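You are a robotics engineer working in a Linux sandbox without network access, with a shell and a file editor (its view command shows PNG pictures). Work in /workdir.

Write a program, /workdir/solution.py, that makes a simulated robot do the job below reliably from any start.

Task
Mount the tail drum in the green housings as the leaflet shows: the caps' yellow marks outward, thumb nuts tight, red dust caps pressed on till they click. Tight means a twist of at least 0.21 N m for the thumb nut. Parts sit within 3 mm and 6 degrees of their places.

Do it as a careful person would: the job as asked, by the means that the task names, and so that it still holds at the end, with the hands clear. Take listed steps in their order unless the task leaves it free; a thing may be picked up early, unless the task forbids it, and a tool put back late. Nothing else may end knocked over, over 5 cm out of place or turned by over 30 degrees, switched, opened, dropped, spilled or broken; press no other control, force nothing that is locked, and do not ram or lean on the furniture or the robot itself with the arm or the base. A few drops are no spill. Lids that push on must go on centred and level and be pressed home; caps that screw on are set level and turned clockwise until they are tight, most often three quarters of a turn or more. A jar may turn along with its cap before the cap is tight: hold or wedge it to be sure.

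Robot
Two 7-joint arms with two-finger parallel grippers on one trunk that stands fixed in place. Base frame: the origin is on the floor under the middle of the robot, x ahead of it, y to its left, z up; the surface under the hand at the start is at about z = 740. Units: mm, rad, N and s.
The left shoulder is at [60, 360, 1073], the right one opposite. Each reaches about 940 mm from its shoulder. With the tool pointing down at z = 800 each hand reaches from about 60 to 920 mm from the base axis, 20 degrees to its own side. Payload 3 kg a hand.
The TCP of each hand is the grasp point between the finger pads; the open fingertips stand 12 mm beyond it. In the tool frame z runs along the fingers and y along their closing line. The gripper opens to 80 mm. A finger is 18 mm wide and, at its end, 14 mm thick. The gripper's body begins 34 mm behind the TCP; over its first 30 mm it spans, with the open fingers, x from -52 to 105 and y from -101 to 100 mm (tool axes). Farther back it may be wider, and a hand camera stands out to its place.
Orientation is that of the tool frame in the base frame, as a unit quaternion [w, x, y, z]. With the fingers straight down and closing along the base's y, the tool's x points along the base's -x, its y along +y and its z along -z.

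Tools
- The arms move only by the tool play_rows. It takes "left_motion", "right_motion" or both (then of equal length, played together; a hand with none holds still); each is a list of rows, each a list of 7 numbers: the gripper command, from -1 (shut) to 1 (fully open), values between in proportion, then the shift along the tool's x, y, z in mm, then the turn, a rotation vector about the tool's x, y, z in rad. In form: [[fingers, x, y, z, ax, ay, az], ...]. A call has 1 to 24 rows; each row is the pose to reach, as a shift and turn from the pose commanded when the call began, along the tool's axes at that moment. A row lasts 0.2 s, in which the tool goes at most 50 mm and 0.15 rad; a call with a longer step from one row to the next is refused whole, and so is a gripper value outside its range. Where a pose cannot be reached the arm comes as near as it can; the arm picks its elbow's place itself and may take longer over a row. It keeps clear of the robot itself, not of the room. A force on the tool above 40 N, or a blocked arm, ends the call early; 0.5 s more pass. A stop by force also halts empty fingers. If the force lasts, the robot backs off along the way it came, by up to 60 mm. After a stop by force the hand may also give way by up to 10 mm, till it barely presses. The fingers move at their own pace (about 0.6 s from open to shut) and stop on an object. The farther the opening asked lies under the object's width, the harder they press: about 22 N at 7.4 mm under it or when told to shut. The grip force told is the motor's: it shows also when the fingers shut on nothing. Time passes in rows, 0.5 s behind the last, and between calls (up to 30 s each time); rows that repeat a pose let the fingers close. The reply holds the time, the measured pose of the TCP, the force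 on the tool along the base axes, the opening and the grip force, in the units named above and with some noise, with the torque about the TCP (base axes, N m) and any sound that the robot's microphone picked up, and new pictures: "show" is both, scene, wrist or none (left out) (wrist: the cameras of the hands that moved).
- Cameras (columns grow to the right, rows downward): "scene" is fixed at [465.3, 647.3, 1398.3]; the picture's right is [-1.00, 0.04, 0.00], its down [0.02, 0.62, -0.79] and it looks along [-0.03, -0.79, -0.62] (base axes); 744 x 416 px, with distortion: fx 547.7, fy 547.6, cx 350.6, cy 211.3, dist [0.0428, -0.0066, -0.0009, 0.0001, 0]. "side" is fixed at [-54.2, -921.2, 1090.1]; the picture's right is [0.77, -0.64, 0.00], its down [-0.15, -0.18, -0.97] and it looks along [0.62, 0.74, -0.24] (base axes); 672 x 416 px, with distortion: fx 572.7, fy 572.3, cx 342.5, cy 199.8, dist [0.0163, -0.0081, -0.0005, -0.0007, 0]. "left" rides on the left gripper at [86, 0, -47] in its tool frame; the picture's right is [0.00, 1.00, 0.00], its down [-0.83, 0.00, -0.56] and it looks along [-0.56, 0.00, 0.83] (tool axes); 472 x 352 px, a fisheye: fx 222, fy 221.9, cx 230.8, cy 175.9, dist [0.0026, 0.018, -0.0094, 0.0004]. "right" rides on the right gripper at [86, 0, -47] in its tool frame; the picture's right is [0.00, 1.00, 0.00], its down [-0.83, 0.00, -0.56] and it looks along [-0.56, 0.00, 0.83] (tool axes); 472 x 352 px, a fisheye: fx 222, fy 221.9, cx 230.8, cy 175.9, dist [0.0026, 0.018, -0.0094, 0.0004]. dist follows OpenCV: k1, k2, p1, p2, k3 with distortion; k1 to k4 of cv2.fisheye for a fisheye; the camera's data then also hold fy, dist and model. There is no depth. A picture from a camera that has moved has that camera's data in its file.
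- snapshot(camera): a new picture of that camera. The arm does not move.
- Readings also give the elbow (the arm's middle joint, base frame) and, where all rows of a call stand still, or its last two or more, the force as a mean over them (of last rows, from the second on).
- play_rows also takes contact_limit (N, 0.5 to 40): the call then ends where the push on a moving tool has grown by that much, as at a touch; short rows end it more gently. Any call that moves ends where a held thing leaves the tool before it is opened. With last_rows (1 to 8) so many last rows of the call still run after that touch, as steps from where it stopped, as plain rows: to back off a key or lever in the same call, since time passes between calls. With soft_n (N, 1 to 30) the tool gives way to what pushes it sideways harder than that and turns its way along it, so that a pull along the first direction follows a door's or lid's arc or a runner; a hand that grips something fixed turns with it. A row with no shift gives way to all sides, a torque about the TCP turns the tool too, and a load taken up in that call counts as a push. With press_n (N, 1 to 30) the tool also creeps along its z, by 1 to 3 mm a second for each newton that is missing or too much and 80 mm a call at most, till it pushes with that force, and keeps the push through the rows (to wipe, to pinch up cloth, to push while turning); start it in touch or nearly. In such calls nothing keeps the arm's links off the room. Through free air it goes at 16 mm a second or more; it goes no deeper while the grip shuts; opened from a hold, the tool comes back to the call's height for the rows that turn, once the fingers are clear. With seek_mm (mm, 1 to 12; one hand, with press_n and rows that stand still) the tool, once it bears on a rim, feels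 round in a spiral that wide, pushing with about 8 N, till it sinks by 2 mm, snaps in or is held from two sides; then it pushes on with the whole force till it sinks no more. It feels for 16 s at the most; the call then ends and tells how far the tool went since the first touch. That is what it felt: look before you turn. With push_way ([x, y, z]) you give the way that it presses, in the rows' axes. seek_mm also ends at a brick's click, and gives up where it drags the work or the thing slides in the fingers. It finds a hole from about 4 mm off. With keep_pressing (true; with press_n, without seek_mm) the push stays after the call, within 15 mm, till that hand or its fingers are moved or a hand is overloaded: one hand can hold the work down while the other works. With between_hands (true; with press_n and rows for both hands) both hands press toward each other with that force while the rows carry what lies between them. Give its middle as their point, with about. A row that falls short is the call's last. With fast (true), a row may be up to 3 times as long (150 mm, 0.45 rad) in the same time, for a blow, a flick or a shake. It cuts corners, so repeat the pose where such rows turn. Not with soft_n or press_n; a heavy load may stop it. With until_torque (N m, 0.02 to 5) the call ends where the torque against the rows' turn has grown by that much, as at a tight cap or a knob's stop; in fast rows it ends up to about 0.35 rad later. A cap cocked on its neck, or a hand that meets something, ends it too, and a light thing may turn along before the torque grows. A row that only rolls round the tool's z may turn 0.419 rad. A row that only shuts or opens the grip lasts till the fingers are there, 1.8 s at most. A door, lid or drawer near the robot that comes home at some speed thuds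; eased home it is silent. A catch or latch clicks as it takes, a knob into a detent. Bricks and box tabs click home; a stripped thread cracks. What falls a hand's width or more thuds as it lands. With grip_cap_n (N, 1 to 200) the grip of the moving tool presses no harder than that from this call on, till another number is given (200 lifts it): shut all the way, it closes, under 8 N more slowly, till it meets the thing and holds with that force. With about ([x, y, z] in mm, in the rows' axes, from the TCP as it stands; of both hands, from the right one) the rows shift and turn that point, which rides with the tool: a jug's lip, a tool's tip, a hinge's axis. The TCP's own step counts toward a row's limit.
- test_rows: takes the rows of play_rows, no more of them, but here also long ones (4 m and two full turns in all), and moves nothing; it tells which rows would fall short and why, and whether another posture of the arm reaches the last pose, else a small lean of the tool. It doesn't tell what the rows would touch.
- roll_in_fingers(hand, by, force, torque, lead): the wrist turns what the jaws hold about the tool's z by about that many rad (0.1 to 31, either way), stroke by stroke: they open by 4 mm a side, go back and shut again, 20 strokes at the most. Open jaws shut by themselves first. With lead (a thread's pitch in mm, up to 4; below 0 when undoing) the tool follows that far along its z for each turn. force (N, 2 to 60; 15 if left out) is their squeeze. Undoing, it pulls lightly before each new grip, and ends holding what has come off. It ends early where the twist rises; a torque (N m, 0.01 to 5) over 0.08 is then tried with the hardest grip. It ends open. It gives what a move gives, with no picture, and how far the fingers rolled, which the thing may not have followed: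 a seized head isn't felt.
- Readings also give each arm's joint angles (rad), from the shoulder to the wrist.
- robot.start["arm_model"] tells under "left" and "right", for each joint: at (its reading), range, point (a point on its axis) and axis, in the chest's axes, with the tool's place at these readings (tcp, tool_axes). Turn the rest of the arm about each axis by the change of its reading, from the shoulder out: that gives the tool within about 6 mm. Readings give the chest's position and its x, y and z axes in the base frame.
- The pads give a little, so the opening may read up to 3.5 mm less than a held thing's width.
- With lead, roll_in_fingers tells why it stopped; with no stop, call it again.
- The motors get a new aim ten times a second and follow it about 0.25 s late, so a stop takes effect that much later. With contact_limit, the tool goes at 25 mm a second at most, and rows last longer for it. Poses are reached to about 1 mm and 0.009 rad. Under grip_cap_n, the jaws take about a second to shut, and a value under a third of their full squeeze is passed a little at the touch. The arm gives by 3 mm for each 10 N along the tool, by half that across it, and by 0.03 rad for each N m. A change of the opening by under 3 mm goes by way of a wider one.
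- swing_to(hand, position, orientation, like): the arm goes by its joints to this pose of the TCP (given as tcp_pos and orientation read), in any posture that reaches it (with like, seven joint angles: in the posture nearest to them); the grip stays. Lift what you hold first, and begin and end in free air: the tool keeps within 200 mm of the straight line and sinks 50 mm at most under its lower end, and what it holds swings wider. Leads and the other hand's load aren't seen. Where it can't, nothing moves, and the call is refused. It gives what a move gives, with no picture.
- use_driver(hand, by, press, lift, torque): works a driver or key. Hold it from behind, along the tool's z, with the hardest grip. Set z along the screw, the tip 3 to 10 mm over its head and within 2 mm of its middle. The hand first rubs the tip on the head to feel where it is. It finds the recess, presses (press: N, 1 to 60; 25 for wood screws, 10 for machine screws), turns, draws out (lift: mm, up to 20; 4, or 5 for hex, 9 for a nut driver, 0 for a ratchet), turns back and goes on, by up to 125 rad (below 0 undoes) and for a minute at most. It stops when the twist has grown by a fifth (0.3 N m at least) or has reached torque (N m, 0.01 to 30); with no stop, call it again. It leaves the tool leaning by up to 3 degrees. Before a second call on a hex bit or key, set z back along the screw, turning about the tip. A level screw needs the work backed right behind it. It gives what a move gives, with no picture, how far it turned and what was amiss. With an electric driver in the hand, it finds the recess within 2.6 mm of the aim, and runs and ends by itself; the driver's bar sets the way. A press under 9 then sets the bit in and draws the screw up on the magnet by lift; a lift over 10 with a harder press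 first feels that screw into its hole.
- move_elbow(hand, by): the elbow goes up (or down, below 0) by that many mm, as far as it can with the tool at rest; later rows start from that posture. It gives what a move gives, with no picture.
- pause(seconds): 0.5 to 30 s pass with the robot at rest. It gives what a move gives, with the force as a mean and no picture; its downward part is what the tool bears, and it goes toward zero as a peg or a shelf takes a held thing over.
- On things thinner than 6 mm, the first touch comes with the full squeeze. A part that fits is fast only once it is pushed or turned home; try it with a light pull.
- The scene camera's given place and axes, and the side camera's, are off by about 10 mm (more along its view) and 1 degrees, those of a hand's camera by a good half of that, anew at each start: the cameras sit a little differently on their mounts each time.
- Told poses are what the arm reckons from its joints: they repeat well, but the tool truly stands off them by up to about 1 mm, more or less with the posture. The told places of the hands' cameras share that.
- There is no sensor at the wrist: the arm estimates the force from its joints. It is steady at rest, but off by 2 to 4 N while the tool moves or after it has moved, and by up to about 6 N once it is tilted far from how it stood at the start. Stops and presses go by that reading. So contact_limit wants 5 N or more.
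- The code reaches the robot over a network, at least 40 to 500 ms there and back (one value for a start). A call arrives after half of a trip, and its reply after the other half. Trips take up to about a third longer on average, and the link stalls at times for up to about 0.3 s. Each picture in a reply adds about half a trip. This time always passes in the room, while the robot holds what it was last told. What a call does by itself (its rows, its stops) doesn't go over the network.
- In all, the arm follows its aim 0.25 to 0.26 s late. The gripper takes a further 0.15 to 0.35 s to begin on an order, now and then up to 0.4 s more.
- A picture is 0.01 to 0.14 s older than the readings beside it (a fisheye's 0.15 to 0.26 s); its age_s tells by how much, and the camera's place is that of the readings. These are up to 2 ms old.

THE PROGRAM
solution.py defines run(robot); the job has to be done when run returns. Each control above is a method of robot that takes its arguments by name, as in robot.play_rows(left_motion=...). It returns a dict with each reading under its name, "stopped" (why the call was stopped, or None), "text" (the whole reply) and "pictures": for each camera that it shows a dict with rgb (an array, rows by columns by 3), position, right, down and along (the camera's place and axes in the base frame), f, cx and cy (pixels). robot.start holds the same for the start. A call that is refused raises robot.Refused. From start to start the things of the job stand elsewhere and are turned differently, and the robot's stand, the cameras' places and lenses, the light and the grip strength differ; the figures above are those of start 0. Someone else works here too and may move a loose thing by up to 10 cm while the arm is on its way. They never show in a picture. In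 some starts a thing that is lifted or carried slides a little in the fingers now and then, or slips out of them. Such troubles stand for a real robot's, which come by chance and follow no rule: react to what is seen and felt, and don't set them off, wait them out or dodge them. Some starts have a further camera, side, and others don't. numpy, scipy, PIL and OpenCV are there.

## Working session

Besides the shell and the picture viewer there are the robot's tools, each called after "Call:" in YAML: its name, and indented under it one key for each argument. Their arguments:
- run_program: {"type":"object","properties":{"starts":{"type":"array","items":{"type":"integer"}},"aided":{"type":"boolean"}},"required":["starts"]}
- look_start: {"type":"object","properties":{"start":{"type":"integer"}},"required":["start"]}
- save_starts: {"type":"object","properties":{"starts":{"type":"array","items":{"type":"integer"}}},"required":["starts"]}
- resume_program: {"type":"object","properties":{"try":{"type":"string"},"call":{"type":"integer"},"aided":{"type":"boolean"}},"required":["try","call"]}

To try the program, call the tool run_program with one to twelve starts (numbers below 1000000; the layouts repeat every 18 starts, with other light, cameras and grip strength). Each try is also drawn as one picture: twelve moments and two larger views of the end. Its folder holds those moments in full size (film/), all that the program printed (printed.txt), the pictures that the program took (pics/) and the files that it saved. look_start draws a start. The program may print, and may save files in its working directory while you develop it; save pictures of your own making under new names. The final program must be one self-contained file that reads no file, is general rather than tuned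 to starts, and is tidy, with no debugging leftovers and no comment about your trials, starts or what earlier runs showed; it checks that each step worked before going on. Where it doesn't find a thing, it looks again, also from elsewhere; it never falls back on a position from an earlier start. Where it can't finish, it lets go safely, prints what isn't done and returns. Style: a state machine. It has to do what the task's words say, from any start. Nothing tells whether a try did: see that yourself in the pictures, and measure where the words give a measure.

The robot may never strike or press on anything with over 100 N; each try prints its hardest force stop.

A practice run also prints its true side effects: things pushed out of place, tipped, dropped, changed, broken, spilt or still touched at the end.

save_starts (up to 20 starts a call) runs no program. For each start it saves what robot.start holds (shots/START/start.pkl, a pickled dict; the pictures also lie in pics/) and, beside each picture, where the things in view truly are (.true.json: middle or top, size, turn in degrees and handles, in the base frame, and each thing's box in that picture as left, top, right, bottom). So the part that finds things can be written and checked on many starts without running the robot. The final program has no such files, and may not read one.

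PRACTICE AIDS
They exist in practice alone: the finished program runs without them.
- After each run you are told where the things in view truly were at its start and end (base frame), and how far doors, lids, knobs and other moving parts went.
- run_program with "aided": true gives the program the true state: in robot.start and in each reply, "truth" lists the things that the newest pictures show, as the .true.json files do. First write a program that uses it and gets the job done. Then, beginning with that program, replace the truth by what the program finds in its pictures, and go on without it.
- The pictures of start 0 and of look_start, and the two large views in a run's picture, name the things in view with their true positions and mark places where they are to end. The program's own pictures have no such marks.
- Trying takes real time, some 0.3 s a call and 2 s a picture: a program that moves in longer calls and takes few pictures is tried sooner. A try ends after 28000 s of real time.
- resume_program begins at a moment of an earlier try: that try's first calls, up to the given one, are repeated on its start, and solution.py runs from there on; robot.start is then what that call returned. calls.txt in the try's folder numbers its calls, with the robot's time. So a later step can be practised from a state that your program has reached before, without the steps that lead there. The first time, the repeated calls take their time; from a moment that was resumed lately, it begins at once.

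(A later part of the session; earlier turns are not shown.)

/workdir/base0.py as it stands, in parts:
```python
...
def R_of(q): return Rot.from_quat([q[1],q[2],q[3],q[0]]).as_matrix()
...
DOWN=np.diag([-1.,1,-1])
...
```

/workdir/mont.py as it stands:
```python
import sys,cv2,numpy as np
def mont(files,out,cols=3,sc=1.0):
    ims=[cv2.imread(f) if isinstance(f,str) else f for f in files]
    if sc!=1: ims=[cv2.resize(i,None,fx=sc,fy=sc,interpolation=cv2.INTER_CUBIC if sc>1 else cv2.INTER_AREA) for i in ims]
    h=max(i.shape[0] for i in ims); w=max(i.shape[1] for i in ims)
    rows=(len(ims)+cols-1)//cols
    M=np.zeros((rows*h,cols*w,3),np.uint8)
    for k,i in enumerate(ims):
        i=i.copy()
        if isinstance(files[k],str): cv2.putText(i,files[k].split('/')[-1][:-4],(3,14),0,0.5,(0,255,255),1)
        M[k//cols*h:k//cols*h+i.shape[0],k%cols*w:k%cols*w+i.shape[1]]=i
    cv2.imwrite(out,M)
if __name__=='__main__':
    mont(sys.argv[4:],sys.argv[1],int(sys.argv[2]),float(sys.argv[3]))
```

```bash
cd /workdir; cut -c1-150 runs/003_start0/printed.txt | head -45; ls runs/003_start0; cat > showlog.py <<'E'
import sys,pickle,cv2,numpy as np
from mont import mont
L=pickle.load(open(sys.argv[1]+'/log.pkl','rb'))
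idx=eval(sys.argv[2]); ims=[]
for i in idx:
    im=np.ascontiguousarray(L[i]['pic']['rgb'][:,:,::-1]); cv2.putText(im,f"{i} {L[i]['tag']}",(3,14),0,0.45,(0,255,255),1); ims.append(im)
mont(ims,'v/a.png',int(sys.argv[3]),float(sys.argv[4]))
E
python3 showlog.py runs/003_start0 "range(0,12)" 3 1.3
```

```text
right t 1.1 cmd [ 435. -450. 1050.] err [-0.5 -0.8  0.3] rot [0.11 0.   0.11] F [1.2, 1.7, -1.4] w 79.9 0.0 None
left t 3.2 cmd [ 560. -100.  900.] err [-0.2 -0.1 -0.3] rot [0.   0.   0.11] F [-0.5, 0.9, -1.1] w 79.9 0.1 None
left t 4.6 cmd [604.  -30.  854.6] err [-1.2 -1.1 -0.7] rot [-0.11  0.11 -0.11] F [-0.1, 1.8, -1.2] w 79.9 0.1 None
left t 7.3 cmd [591.11 -61.11 854.6 ] err [ 0.69 -0.49 -0.4 ] rot [ 0.32 -0.13 -0.39] F [-0.8, 1.0, -1.3] w 79.9 0.0 None
left t 10.1 cmd [560.  -74.  854.6] err [-0.5  0.2 -0.4] rot [ 0.24 -0.08 -0.  ] F [0.3, -0.5, -0.5] w 79.9 0.0 None
left t 12.4 cmd [538.   -68.11 854.6 ] err [ 0.    0.31 -0.5 ] rot [ 0.21 -0.14 -0.25] F [-0.8, -1.4, -1.4] w 79.9 0.2 None
left t 15.5 cmd [582.   -68.11 854.6 ] err [-0.4  -0.39 -0.3 ] rot [-0.14  0.21  0.1 ] F [-1.1, 1.2, -1.3] w 79.9 0.0 None
left t 18.6 cmd [604.  -30.  854.6] err [ 0.2  0.6 -0.6] rot [-0.11  0.11  0.  ] F [0.3, -0.2, -1.1] w 79.9 0.0 None
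left t 21.2 cmd [591.11   1.11 854.6 ] err [ 0.19 -0.01 -0.2 ] rot [-0.21 -0.09  0.03] F [-0.7, 0.1, -1.1] w 79.9 0.0 None
left t 24.0 cmd [560.   14.  854.6] err [ 0.5  0.3 -0.7] rot [-0.   -0.16 -0.16] F [-1.4, 0.8, -0.2] w 79.9 0.1 None
left t 26.3 cmd [538.     8.11 854.6 ] err [-0.2  -0.11 -0.2 ] rot [-0.04  0.16 -0.16] F [0.2, 0.4, -0.8] w 79.9 0.0 None
left t 28.6 cmd [ 555.  -151.   854.6] err [-0.1  0.3 -0.1] rot [ 0.41  0.08 -0.16] F [-0.4, 0.0, -0.1] w 79.9 0.0 None
left t 31.4 cmd [ 586.11 -163.89  854.6 ] err [-0.01  0.59 -0.9 ] rot [ 0.3  -0.12 -0.23] F [-1.0, 0.2, -1.5] w 79.9 0.0 None
left t 34.3 cmd [ 599.  -195.   854.6] err [-0.1 -0.1 -0.2] rot [0.11 0.23 0.  ] F [0.6, 1.7, 0.5] w 79.9 0.0 None
left t 37.0 cmd [ 586.11 -226.11  854.6 ] err [-0.11  0.01 -0.2 ] rot [ 0.    0.   -0.28] F [-0.5, 1.0, -0.8] w 79.9 0.1 None
left t 39.9 cmd [ 555.  -239.   854.6] err [-0.2  0.   0. ] rot [ 0.    0.   -0.16] F [-1.3, -1.5, -0.6] w 79.9 0.1 None
left t 43.8 cmd [560.   0. 900.] err [-0.7 -0.7 -0.1] rot [-0.34 -0.23 -0.23] F [-0.7, -0.2, -1.4] w 79.9 0.0 None
left t 46.1 cmd [653. 172. 806.] err [ 0.4 -0.2 -0.1] rot [-0.11  0.    0.  ] F [-0.5, 0.3, -1.4] w 79.9 0.0 None
left t 50.0 cmd [602. 121. 806.] err [ 0.2  0.  -0.4] rot [ 0.   -0.16 -0.32] F [-1.0, -0.5, -0.9] w 79.9 0.0 None
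left t 54.0 cmd [653. 172. 806.] err [ 0.3 -0.5  0.2] rot [-0.11  0.    0.  ] F [0.3, -1.0, -2.0] w 79.9 0.1 None
left t 58.0 cmd [602. 223. 806.] err [ 0.6 -0.2 -0.3] rot [-0.16  0.   -0.16] F [1.0, -1.1, -0.2] w 79.9 0.1 None
left t 62.1 cmd [476. 193. 860.] err [ 0.2 -0.1  0. ] rot [-0.11  0.   -0.11] F [-1.3, -0.9, 2.5] w 79.9 0.0 None
left t 63.4 cmd [527. 193. 799.] err [ 0.2  0.4 -1. ] rot [-0.11  0.23  0.  ] F [-0.6, 0.9, -1.2] w 79.9 0.0 None
left t 66.5 cmd [501.5  148.83 799.  ] err [0.8  0.17 0.  ] rot [ 0.1  -0.06 -0.16] F [-0.6, 2.2, -0.6] w 79.9 0.0 None
left t 71.2 cmd [501.5  237.17 799.  ] err [ 0.9   0.23 -0.5 ] rot [-0.04 -0.16  0.1 ] F [-2.5, 1.4, -2.1] w 79.9 0.0 None
left t 73.4 cmd [349.75 214.14 803.3 ] err [-0.25  1.16 -0.6 ] rot [-0.08 -0.31  0.  ] F [1.6, 1.1, -2.9] w 79.9 0.0 None
left t 75.7 cmd [476. 100. 900.] err [ 0.7 -0.1 -0.3] rot [ 0.46  0.12 -0.17] F [-0.1, 0.9, -0.8] w 79.9 0.0 None
left t 77.6 cmd [588.    76.25 819.25] err [-0.7  -0.25 -1.15] rot [ 0.16 -0.   -0.16] F [0.6, 0.7, 0.0] w 79.9 0.1 None
left t 81.5 cmd [420.   0. 900.] err [-0.4  0.4 -0.5] rot [ 0.   -0.23 -0.34] F [0.5, -0.2, -0.8] w 79.9 0.0 None
left t 83.3 cmd [ 359.62 -141.88  819.95] err [-0.12  0.07 -0.95] rot [ 0.5   0.1  -0.16] F [0.6, -0.6, -1.2] w 79.9 0.1 None
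left t 86.4 cmd [ 320.   -164.75  819.95] err [ 0.   -0.25  0.05] rot [ 0.16 -0.16 -0.16] F [0.7, 0.1, -1.2] w 79.9 0.1 None
left t 89.9 cmd [ 365.05 -126.94  819.95] err [-0.05  0.34 -0.35] rot [-0.23  0.02  0.02] F [0.7, 0.3, -0.3] w 79.9 0.2 None
left t 93.3 cmd [342.88 -79.38 819.95] err [ 0.52  0.78 -0.55] rot [-0.26 -0.02 -0.16] F [2.0, 1.1, -1.3] w 79.9 0.0 None
left t 95.8 cmd [ 420. -200.  900.] err [-0.7  0.  -0.2] rot [ 0.08 -0.24  0.  ] F [-0.1, 1.0, 0.4] w 79.9 0.0 None
left t 97.3 cmd [ 412. -110.  845.] err [-0.8  0.4  0. ] rot [-0.32 -0.16 -0.16] F [0.9, -0.1, 0.1] w 79.9 0.0 None
left t 101.2 cmd [ 420. -100.  900.] err [ 0.   0.2 -0.3] rot [ 0.    0.   -0.34] F [-0.8, -0.4, 0.0] w 79.9 0.1 None
left t 104.6 cmd [ 410. -170.  845.] err [-0.6  0.3 -0.5] rot [ 0.24 -0.08 -0.16] F [-1.3, -0.5, 0.5] w 79.9 0.0 None
left t 108.5 cmd [450.  50. 950.] err [-0.5  0.  -0.8] rot [0.11 0.11 0.11] F [-0.4, 0.0, -0.5] w 79.9 0.1 None
left t 109.5 cmd [450.5  50.  950. ] err [0.2 0.  0.2] rot [ 0.23  0.11 -0.11] F [-0.7, -0.3, 0.2] w 79.9 0.1 None
left t 110.5 cmd [451.  50. 950.] err [-0.3 -0.1  0.3] rot [ 0.23  0.11 -0.11] F [-0.3, -0.4, 0.0] w 79.9 0.1 None
left t 111.5 cmd [451.5  50.  950. ] err [0.3 0.  0.1] rot [ 0.23  0.11 -0.11] F [-0.5, -0.6, -0.7] w 79.9 0.1 None
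left t 112.5 cmd [451.  50. 950.] err [0.7 0.  0. ] rot [ 0.23  0.11 -0.11] F [-0.5, -0.3, -1.0] w 79.9 0.1 None
left t 113.6 cmd [450.5  50.  950. ] err [-0.1 -0.2  0.3] rot [ 0.23  0.11 -0.11] F [1.0, 0.6, -0.7] w 79.9 0.1 None
left t 114.7 cmd [450.  50. 950.] err [ 0.5 -0.1  0.3] rot [ 0.23  0.11 -0.11] F [0.6, 0.8, -1.2] w 79.9 0.1 None
left t 115.8 cmd [450.   50.  950.5] err [ 0.5 -0.1 -0.2] rot [ 0.23  0.11 -0.11] F [0.5, 0.7, -0.9] w 79.9 0.0 None
calls.txt
film
film.png
log.pkl
pics
printed.txt
solution.py
```

View /workdir/v/a.png

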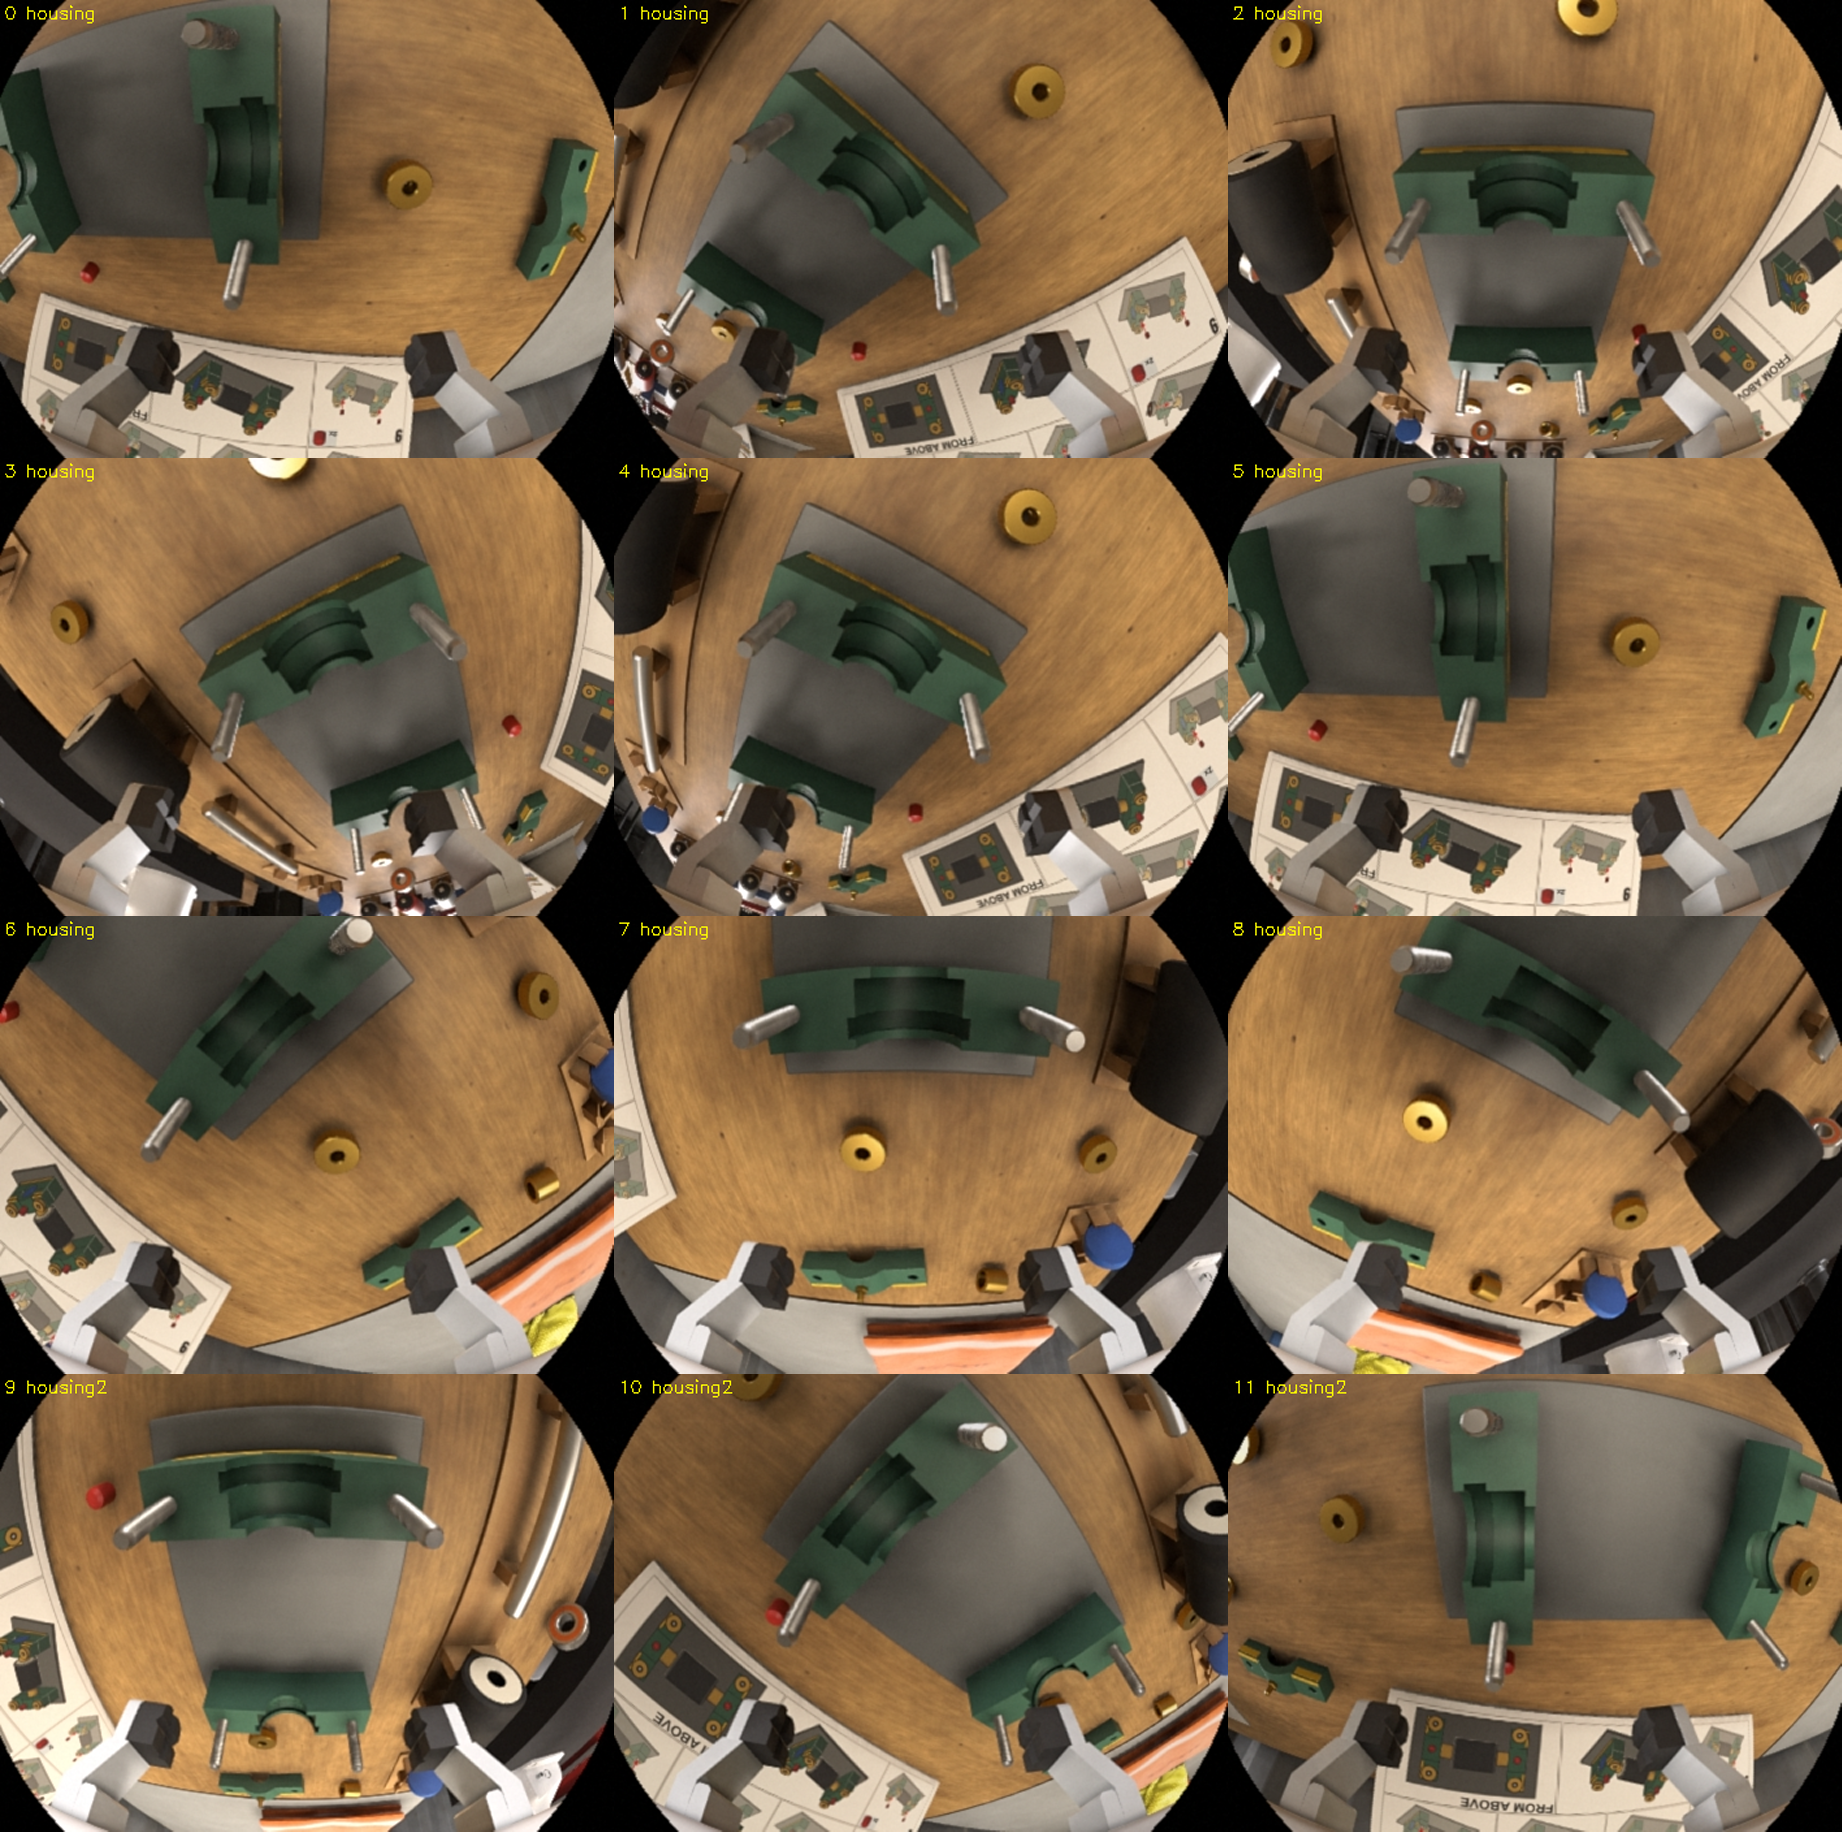

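```bash
cd /workdir; python3 showlog.py runs/003_start0 "[14,15,17,18,19,20,21,22,23,25,26,27,28,30,32]" 3 1.15; cp v/a.png v/b.png;  python3 showlog.py runs/003_start0 "[34,35]" 2 2.2
```

```text
(no output)
```

View /workdir/v/b.png

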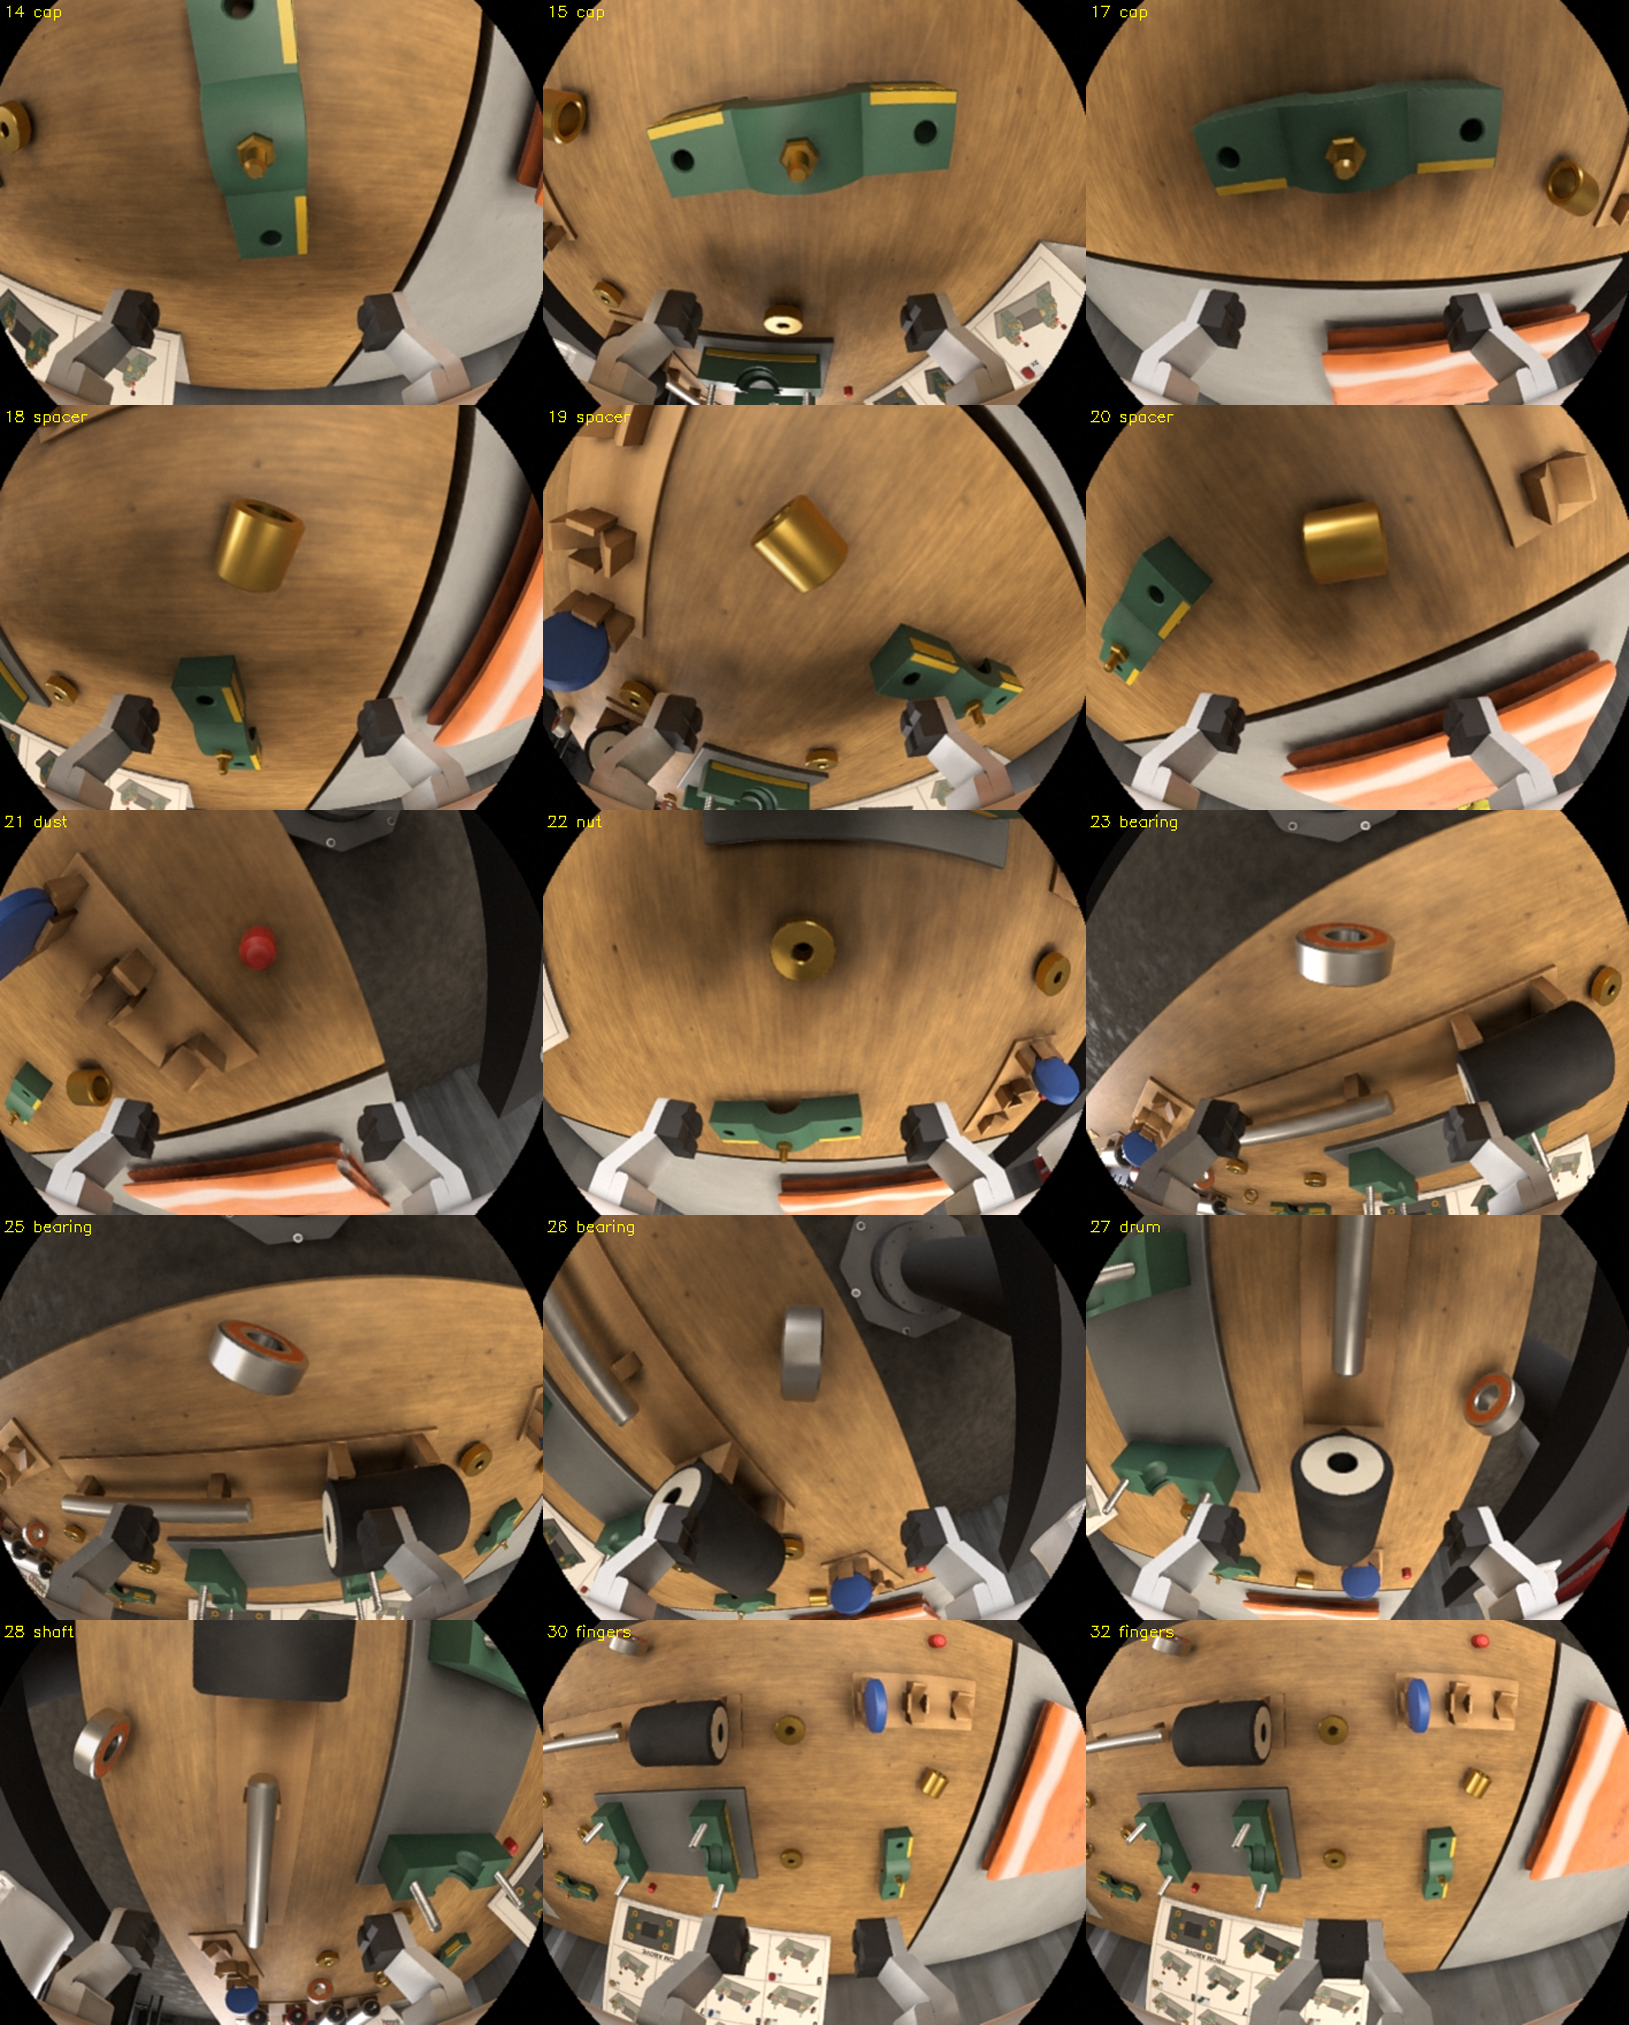

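View /workdir/v/a.png

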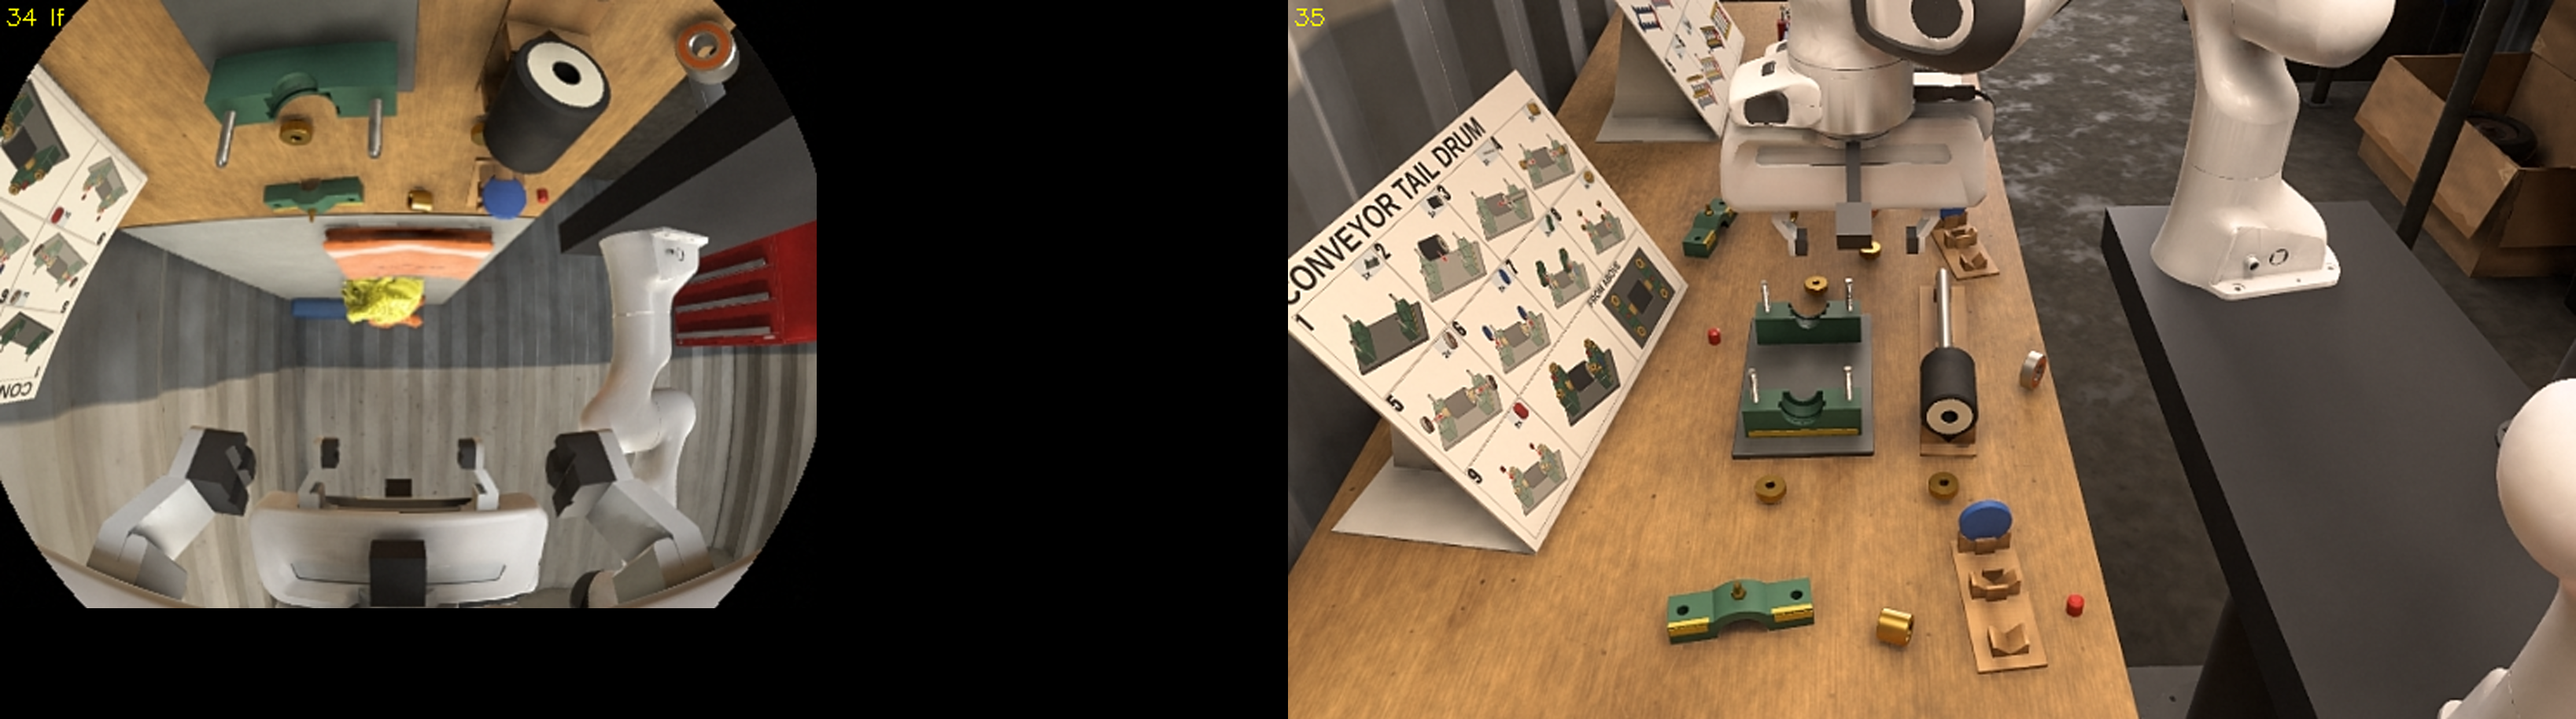

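```bash
cd /workdir; python3 - <<'E'
import pickle,numpy as np,cv2
from base0 import *
from mont import mont
np.set_printoptions(precision=3,suppress=True,linewidth=170)
ims=[]
for i in range(18):
    s=pickle.load(open(f'shots/{i}/start.pkl','rb'))
    for h in('left','right'):
        p=s['pictures'][h]; R=R_of(s[h+'_orientation']); t=np.array(s[h+'_tcp_pos'])
        if i<6: print(i,h,R.T@(p['position']-t),R.T@p['along'],p['f'],p['fy'],p['cx'],p['cy'],p['dist'],p['rgb'].shape)
        if h=='left': ims.append(np.ascontiguousarray(p['rgb'][220:,:,::-1]))
mont(ims,'v/a.png',3,1.2)
E
```

```text
0 left [ 85.999   0.672 -47.6  ] [-0.562 -0.001  0.827] 222.0 221.9 230.8 175.9 [ 0.003  0.018 -0.009  0.   ] (352, 472, 3)
0 right [ 85.403   0.903 -48.373] [-0.561  0.     0.828] 222.0 221.9 230.8 175.9 [ 0.003  0.018 -0.009  0.   ] (352, 472, 3)
1 left [ 82.602  -0.835 -43.8  ] [-0.563 -0.     0.827] 222.0 221.9 230.8 175.9 [ 0.003  0.018 -0.009  0.   ] (352, 472, 3)
1 right [ 86.396  -0.8   -48.127] [-0.564  0.     0.826] 222.0 221.9 230.8 175.9 [ 0.003  0.018 -0.009  0.   ] (352, 472, 3)
2 left [ 86.2     0.272 -47.6  ] [-0.562  0.001  0.827] 222.0 221.9 230.8 175.9 [ 0.003  0.018 -0.009  0.   ] (352, 472, 3)
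2 right [ 86.6   1.1 -48.2] [-0.562  0.002  0.827] 222.0 221.9 230.8 175.9 [ 0.003  0.018 -0.009  0.   ] (352, 472, 3)
3 left [ 85.8     1.248 -47.774] [-0.562 -0.001  0.828] 222.0 221.9 230.8 175.9 [ 0.003  0.018 -0.009  0.   ] (352, 472, 3)
3 right [ 84.6   0.9 -48.8] [-0.562 -0.     0.827] 222.0 221.9 230.8 175.9 [ 0.003  0.018 -0.009  0.   ] (352, 472, 3)
4 left [ 85.1  -0.6 -48. ] [-0.561  0.001  0.828] 222.0 221.9 230.8 175.9 [ 0.003  0.018 -0.009  0.   ] (352, 472, 3)
4 right [ 86.903  -1.626 -48.7  ] [-0.561  0.001  0.828] 222.0 221.9 230.8 175.9 [ 0.003  0.018 -0.009  0.   ] (352, 472, 3)
5 left [ 85.6  -0.6 -47.9] [-0.562  0.001  0.827] 222.0 221.9 230.8 175.9 [ 0.003  0.018 -0.009  0.   ] (352, 472, 3)
5 right [ 86.406  -1.027 -48.373] [-0.561 -0.     0.828] 222.0 221.9 230.8 175.9 [ 0.003  0.018 -0.009  0.   ] (352, 472, 3)
```

View /workdir/v/a.png

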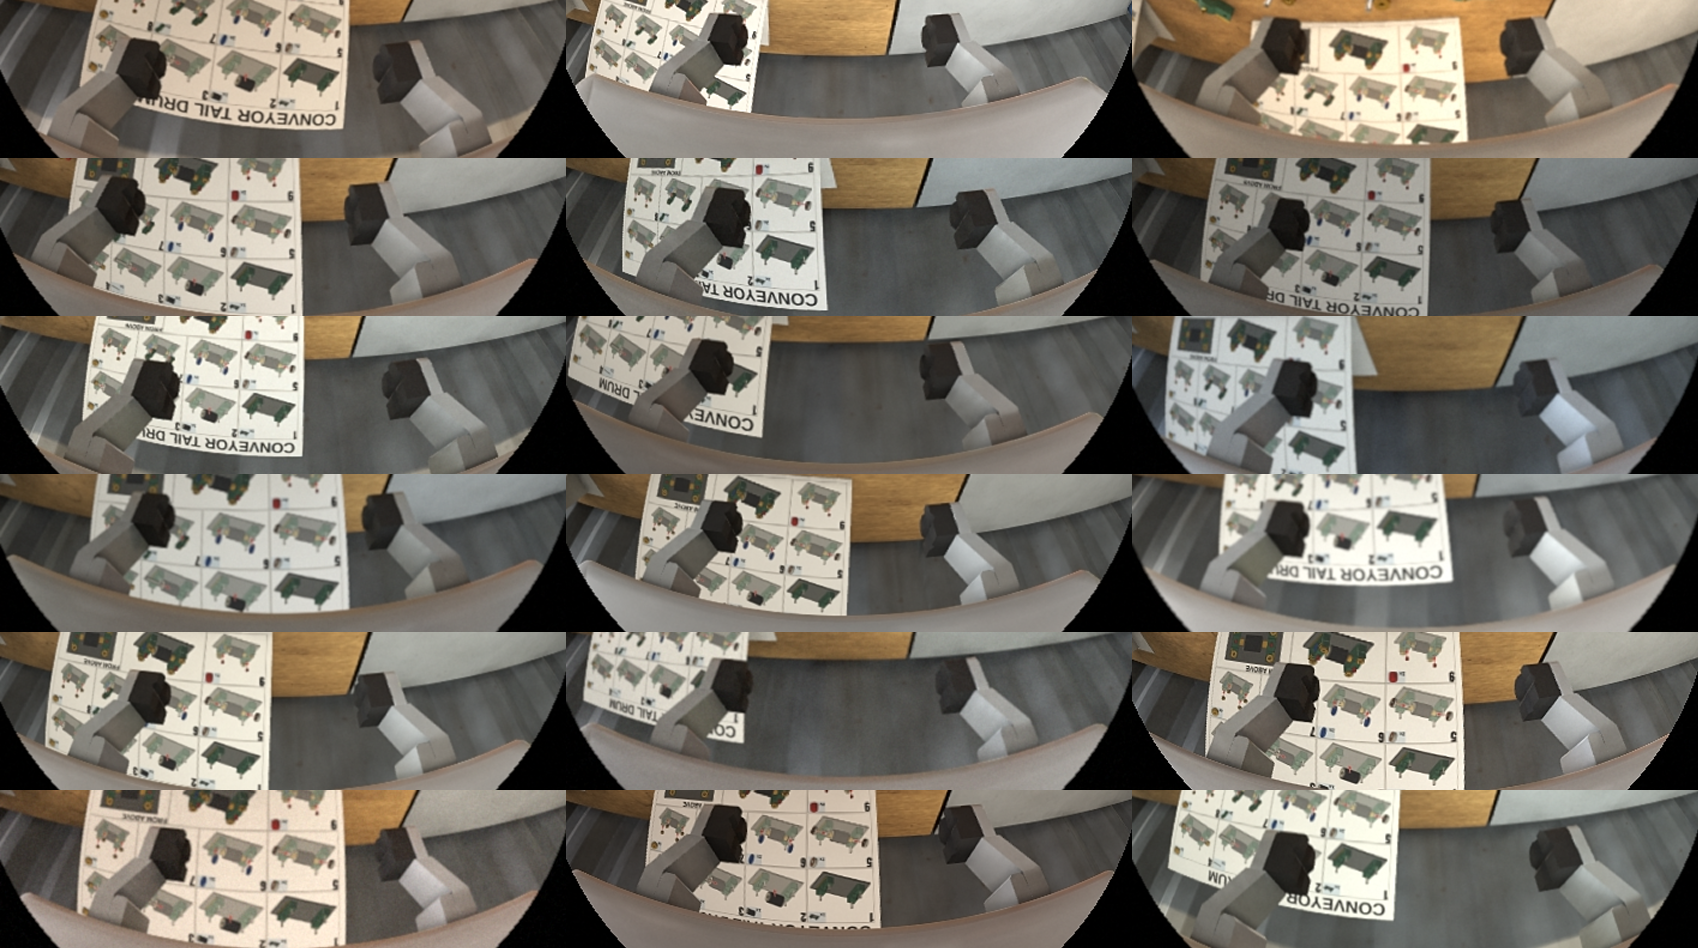

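```bash
cd /workdir; cat > vis0.py <<'E'
import numpy as np, cv2, pickle
from scipy.spatial.transform import Rotation as Rot
from scipy.optimize import least_squares
from base0 import R_of,rz,ry,rx,D,DOWN
np.set_printoptions(precision=3,suppress=True,linewidth=170)
def rv(w): return cv2.Rodrigues(np.asarray(w,float))[0]
class View:
    def __init__(s,pic):
        s.pic=pic; s.rgb=pic['rgb']
        s.p0=np.array(pic['position'],float)
        R=np.array([pic['right'],pic['down'],pic['along']],float).T
        u,_,vt=np.linalg.svd(R); s.R0=u@vt
        s.p,s.R=s.p0,s.R0
        s.f=np.array([pic['f'],pic['fy']]); s.c=np.array([pic['cx'],pic['cy']]); s.k=np.array(pic['dist'])
    def correct(s,x):
        s.p=s.p0+s.R0@x[:3]; s.R=s.R0@rv(x[3:6]); return s
    def projc(s,q):
        r=np.hypot(q[...,0],q[...,1])+1e-9; th=np.arctan2(r,q[...,2]); t2=th*th; k=s.k
        td=th*(1+t2*(k[0]+t2*(k[1]+t2*(k[2]+t2*k[3]))))
        return q[...,:2]*(td/r)[...,None]*s.f+s.c
    def proj(s,P): return s.projc((np.asarray(P,float)-s.p)@s.R)
    def rayc(s,uv):
        m=(np.asarray(uv,float)-s.c)/s.f; td=np.linalg.norm(m,axis=-1)+1e-12; th=td.copy(); k=s.k
        for _ in range(6):
            t2=th*th; th=td/(1+t2*(k[0]+t2*(k[1]+t2*(k[2]+t2*k[3]))))
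        return np.concatenate([m*(np.sin(th)/td)[...,None],np.cos(th)[...,None]],-1)
    def ray(s,uv): return s.rayc(uv)@s.R.T
    def hit(s,uv,z):
        d=s.ray(uv); return s.p+d*((z-s.p[2])/d[...,2])[...,None]
    def ortho(s,org,ex,ey,nx,ny,img=None):
        gx,gy=np.meshgrid(np.arange(nx),np.arange(ny))
        P=np.asarray(org)+gx[...,None]*np.asarray(ex)+gy[...,None]*np.asarray(ey)
        uv=s.proj(P).astype(np.float32)
        return cv2.remap(s.rgb if img is None else img,uv[...,0],uv[...,1],cv2.INTER_CUBIC),uv
E
python3 - <<'E'
from vis0 import *
from mont import mont
L=pickle.load(open('runs/003_start0/log.pkl','rb'))
for l in L[:34:2]:
    v=View(l['pic']); R=R_of(l['last']['left_orientation']); t=np.array(l['last']['left_tcp_pos'])
    print(R.T@(v.p-t),(R.T@v.R)[:,2],(R.T@v.R)[:,0], l['pic']['age_s'])
ims=[]
for i in (0,1,2,7,14,15):
    v=View(L[i]['pic'])
    o,uv=v.ortho([480,-40,740],[0.5,0,0],[0,0.5,0],450,500)
    g=cv2.cvtColor(o,cv2.COLOR_RGB2GRAY).astype(np.float32)
    hp=cv2.GaussianBlur(g,(0,0),1.2)/(cv2.GaussianBlur(g,(0,0),6)+1)-1
    ims.append(cv2.cvtColor(np.clip(128+hp*2500,0,255).astype(np.uint8),cv2.COLOR_GRAY2BGR))
mont(ims,'v/a.png',3,1)
E
```

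```text
[ 85.398   1.134 -47.532] [-0.563  0.002  0.826] [ 0.003  1.    -0.001] 0.22
[ 86.402  -0.133 -47.534] [-0.564  0.002  0.826] [0.004 1.    0.001] 0.227
[ 86.662   0.209 -47.824] [-0.563 -0.     0.826] [-0.002  1.    -0.001] 0.222
[ 85.774   0.997 -47.673] [-0.562 -0.001  0.827] [-0.004  1.    -0.001] 0.226
[ 85.19    0.484 -47.061] [-0.563 -0.001  0.826] [-0.003  1.    -0.001] 0.211
[ 85.805   0.116 -48.148] [-0.562 -0.001  0.827] [0.003 1.    0.003] 0.225
[ 86.268  -0.003 -47.8  ] [-0.561  0.     0.828] [0.003 1.    0.002] 0.202
[ 86.4     0.705 -47.602] [-0.562 -0.001  0.827] [0.    1.    0.001] 0.227
[ 86.3     0.905 -47.602] [-0.561 -0.001  0.828] [-0.002  1.     0.   ] 0.209
[ 86.191   0.605 -47.457] [-0.565 -0.002  0.825] [-0.001  1.     0.001] 0.228
[ 85.49    0.756 -47.665] [-0.561 -0.     0.828] [-0.002  1.    -0.002] 0.23
[ 84.866   0.26  -47.94 ] [-0.56  -0.003  0.829] [-0.002  1.     0.002] 0.203
[ 86.333  -0.509 -47.457] [-0.564  0.002  0.826] [0.003 1.    0.   ] 0.204
[ 86.108   1.077 -47.782] [-0.562 -0.     0.827] [-0.001  1.    -0.001] 0.208
[ 86.405  -0.076 -48.134] [-0.564  0.001  0.826] [0.002 1.    0.   ] 0.215
[ 86.096   0.318 -47.527] [-0.562 -0.     0.827] [0.001 1.    0.001] 0.226
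[ 86.096   0.318 -47.527] [-0.562 -0.     0.827] [0.001 1.    0.001] 0.226
```

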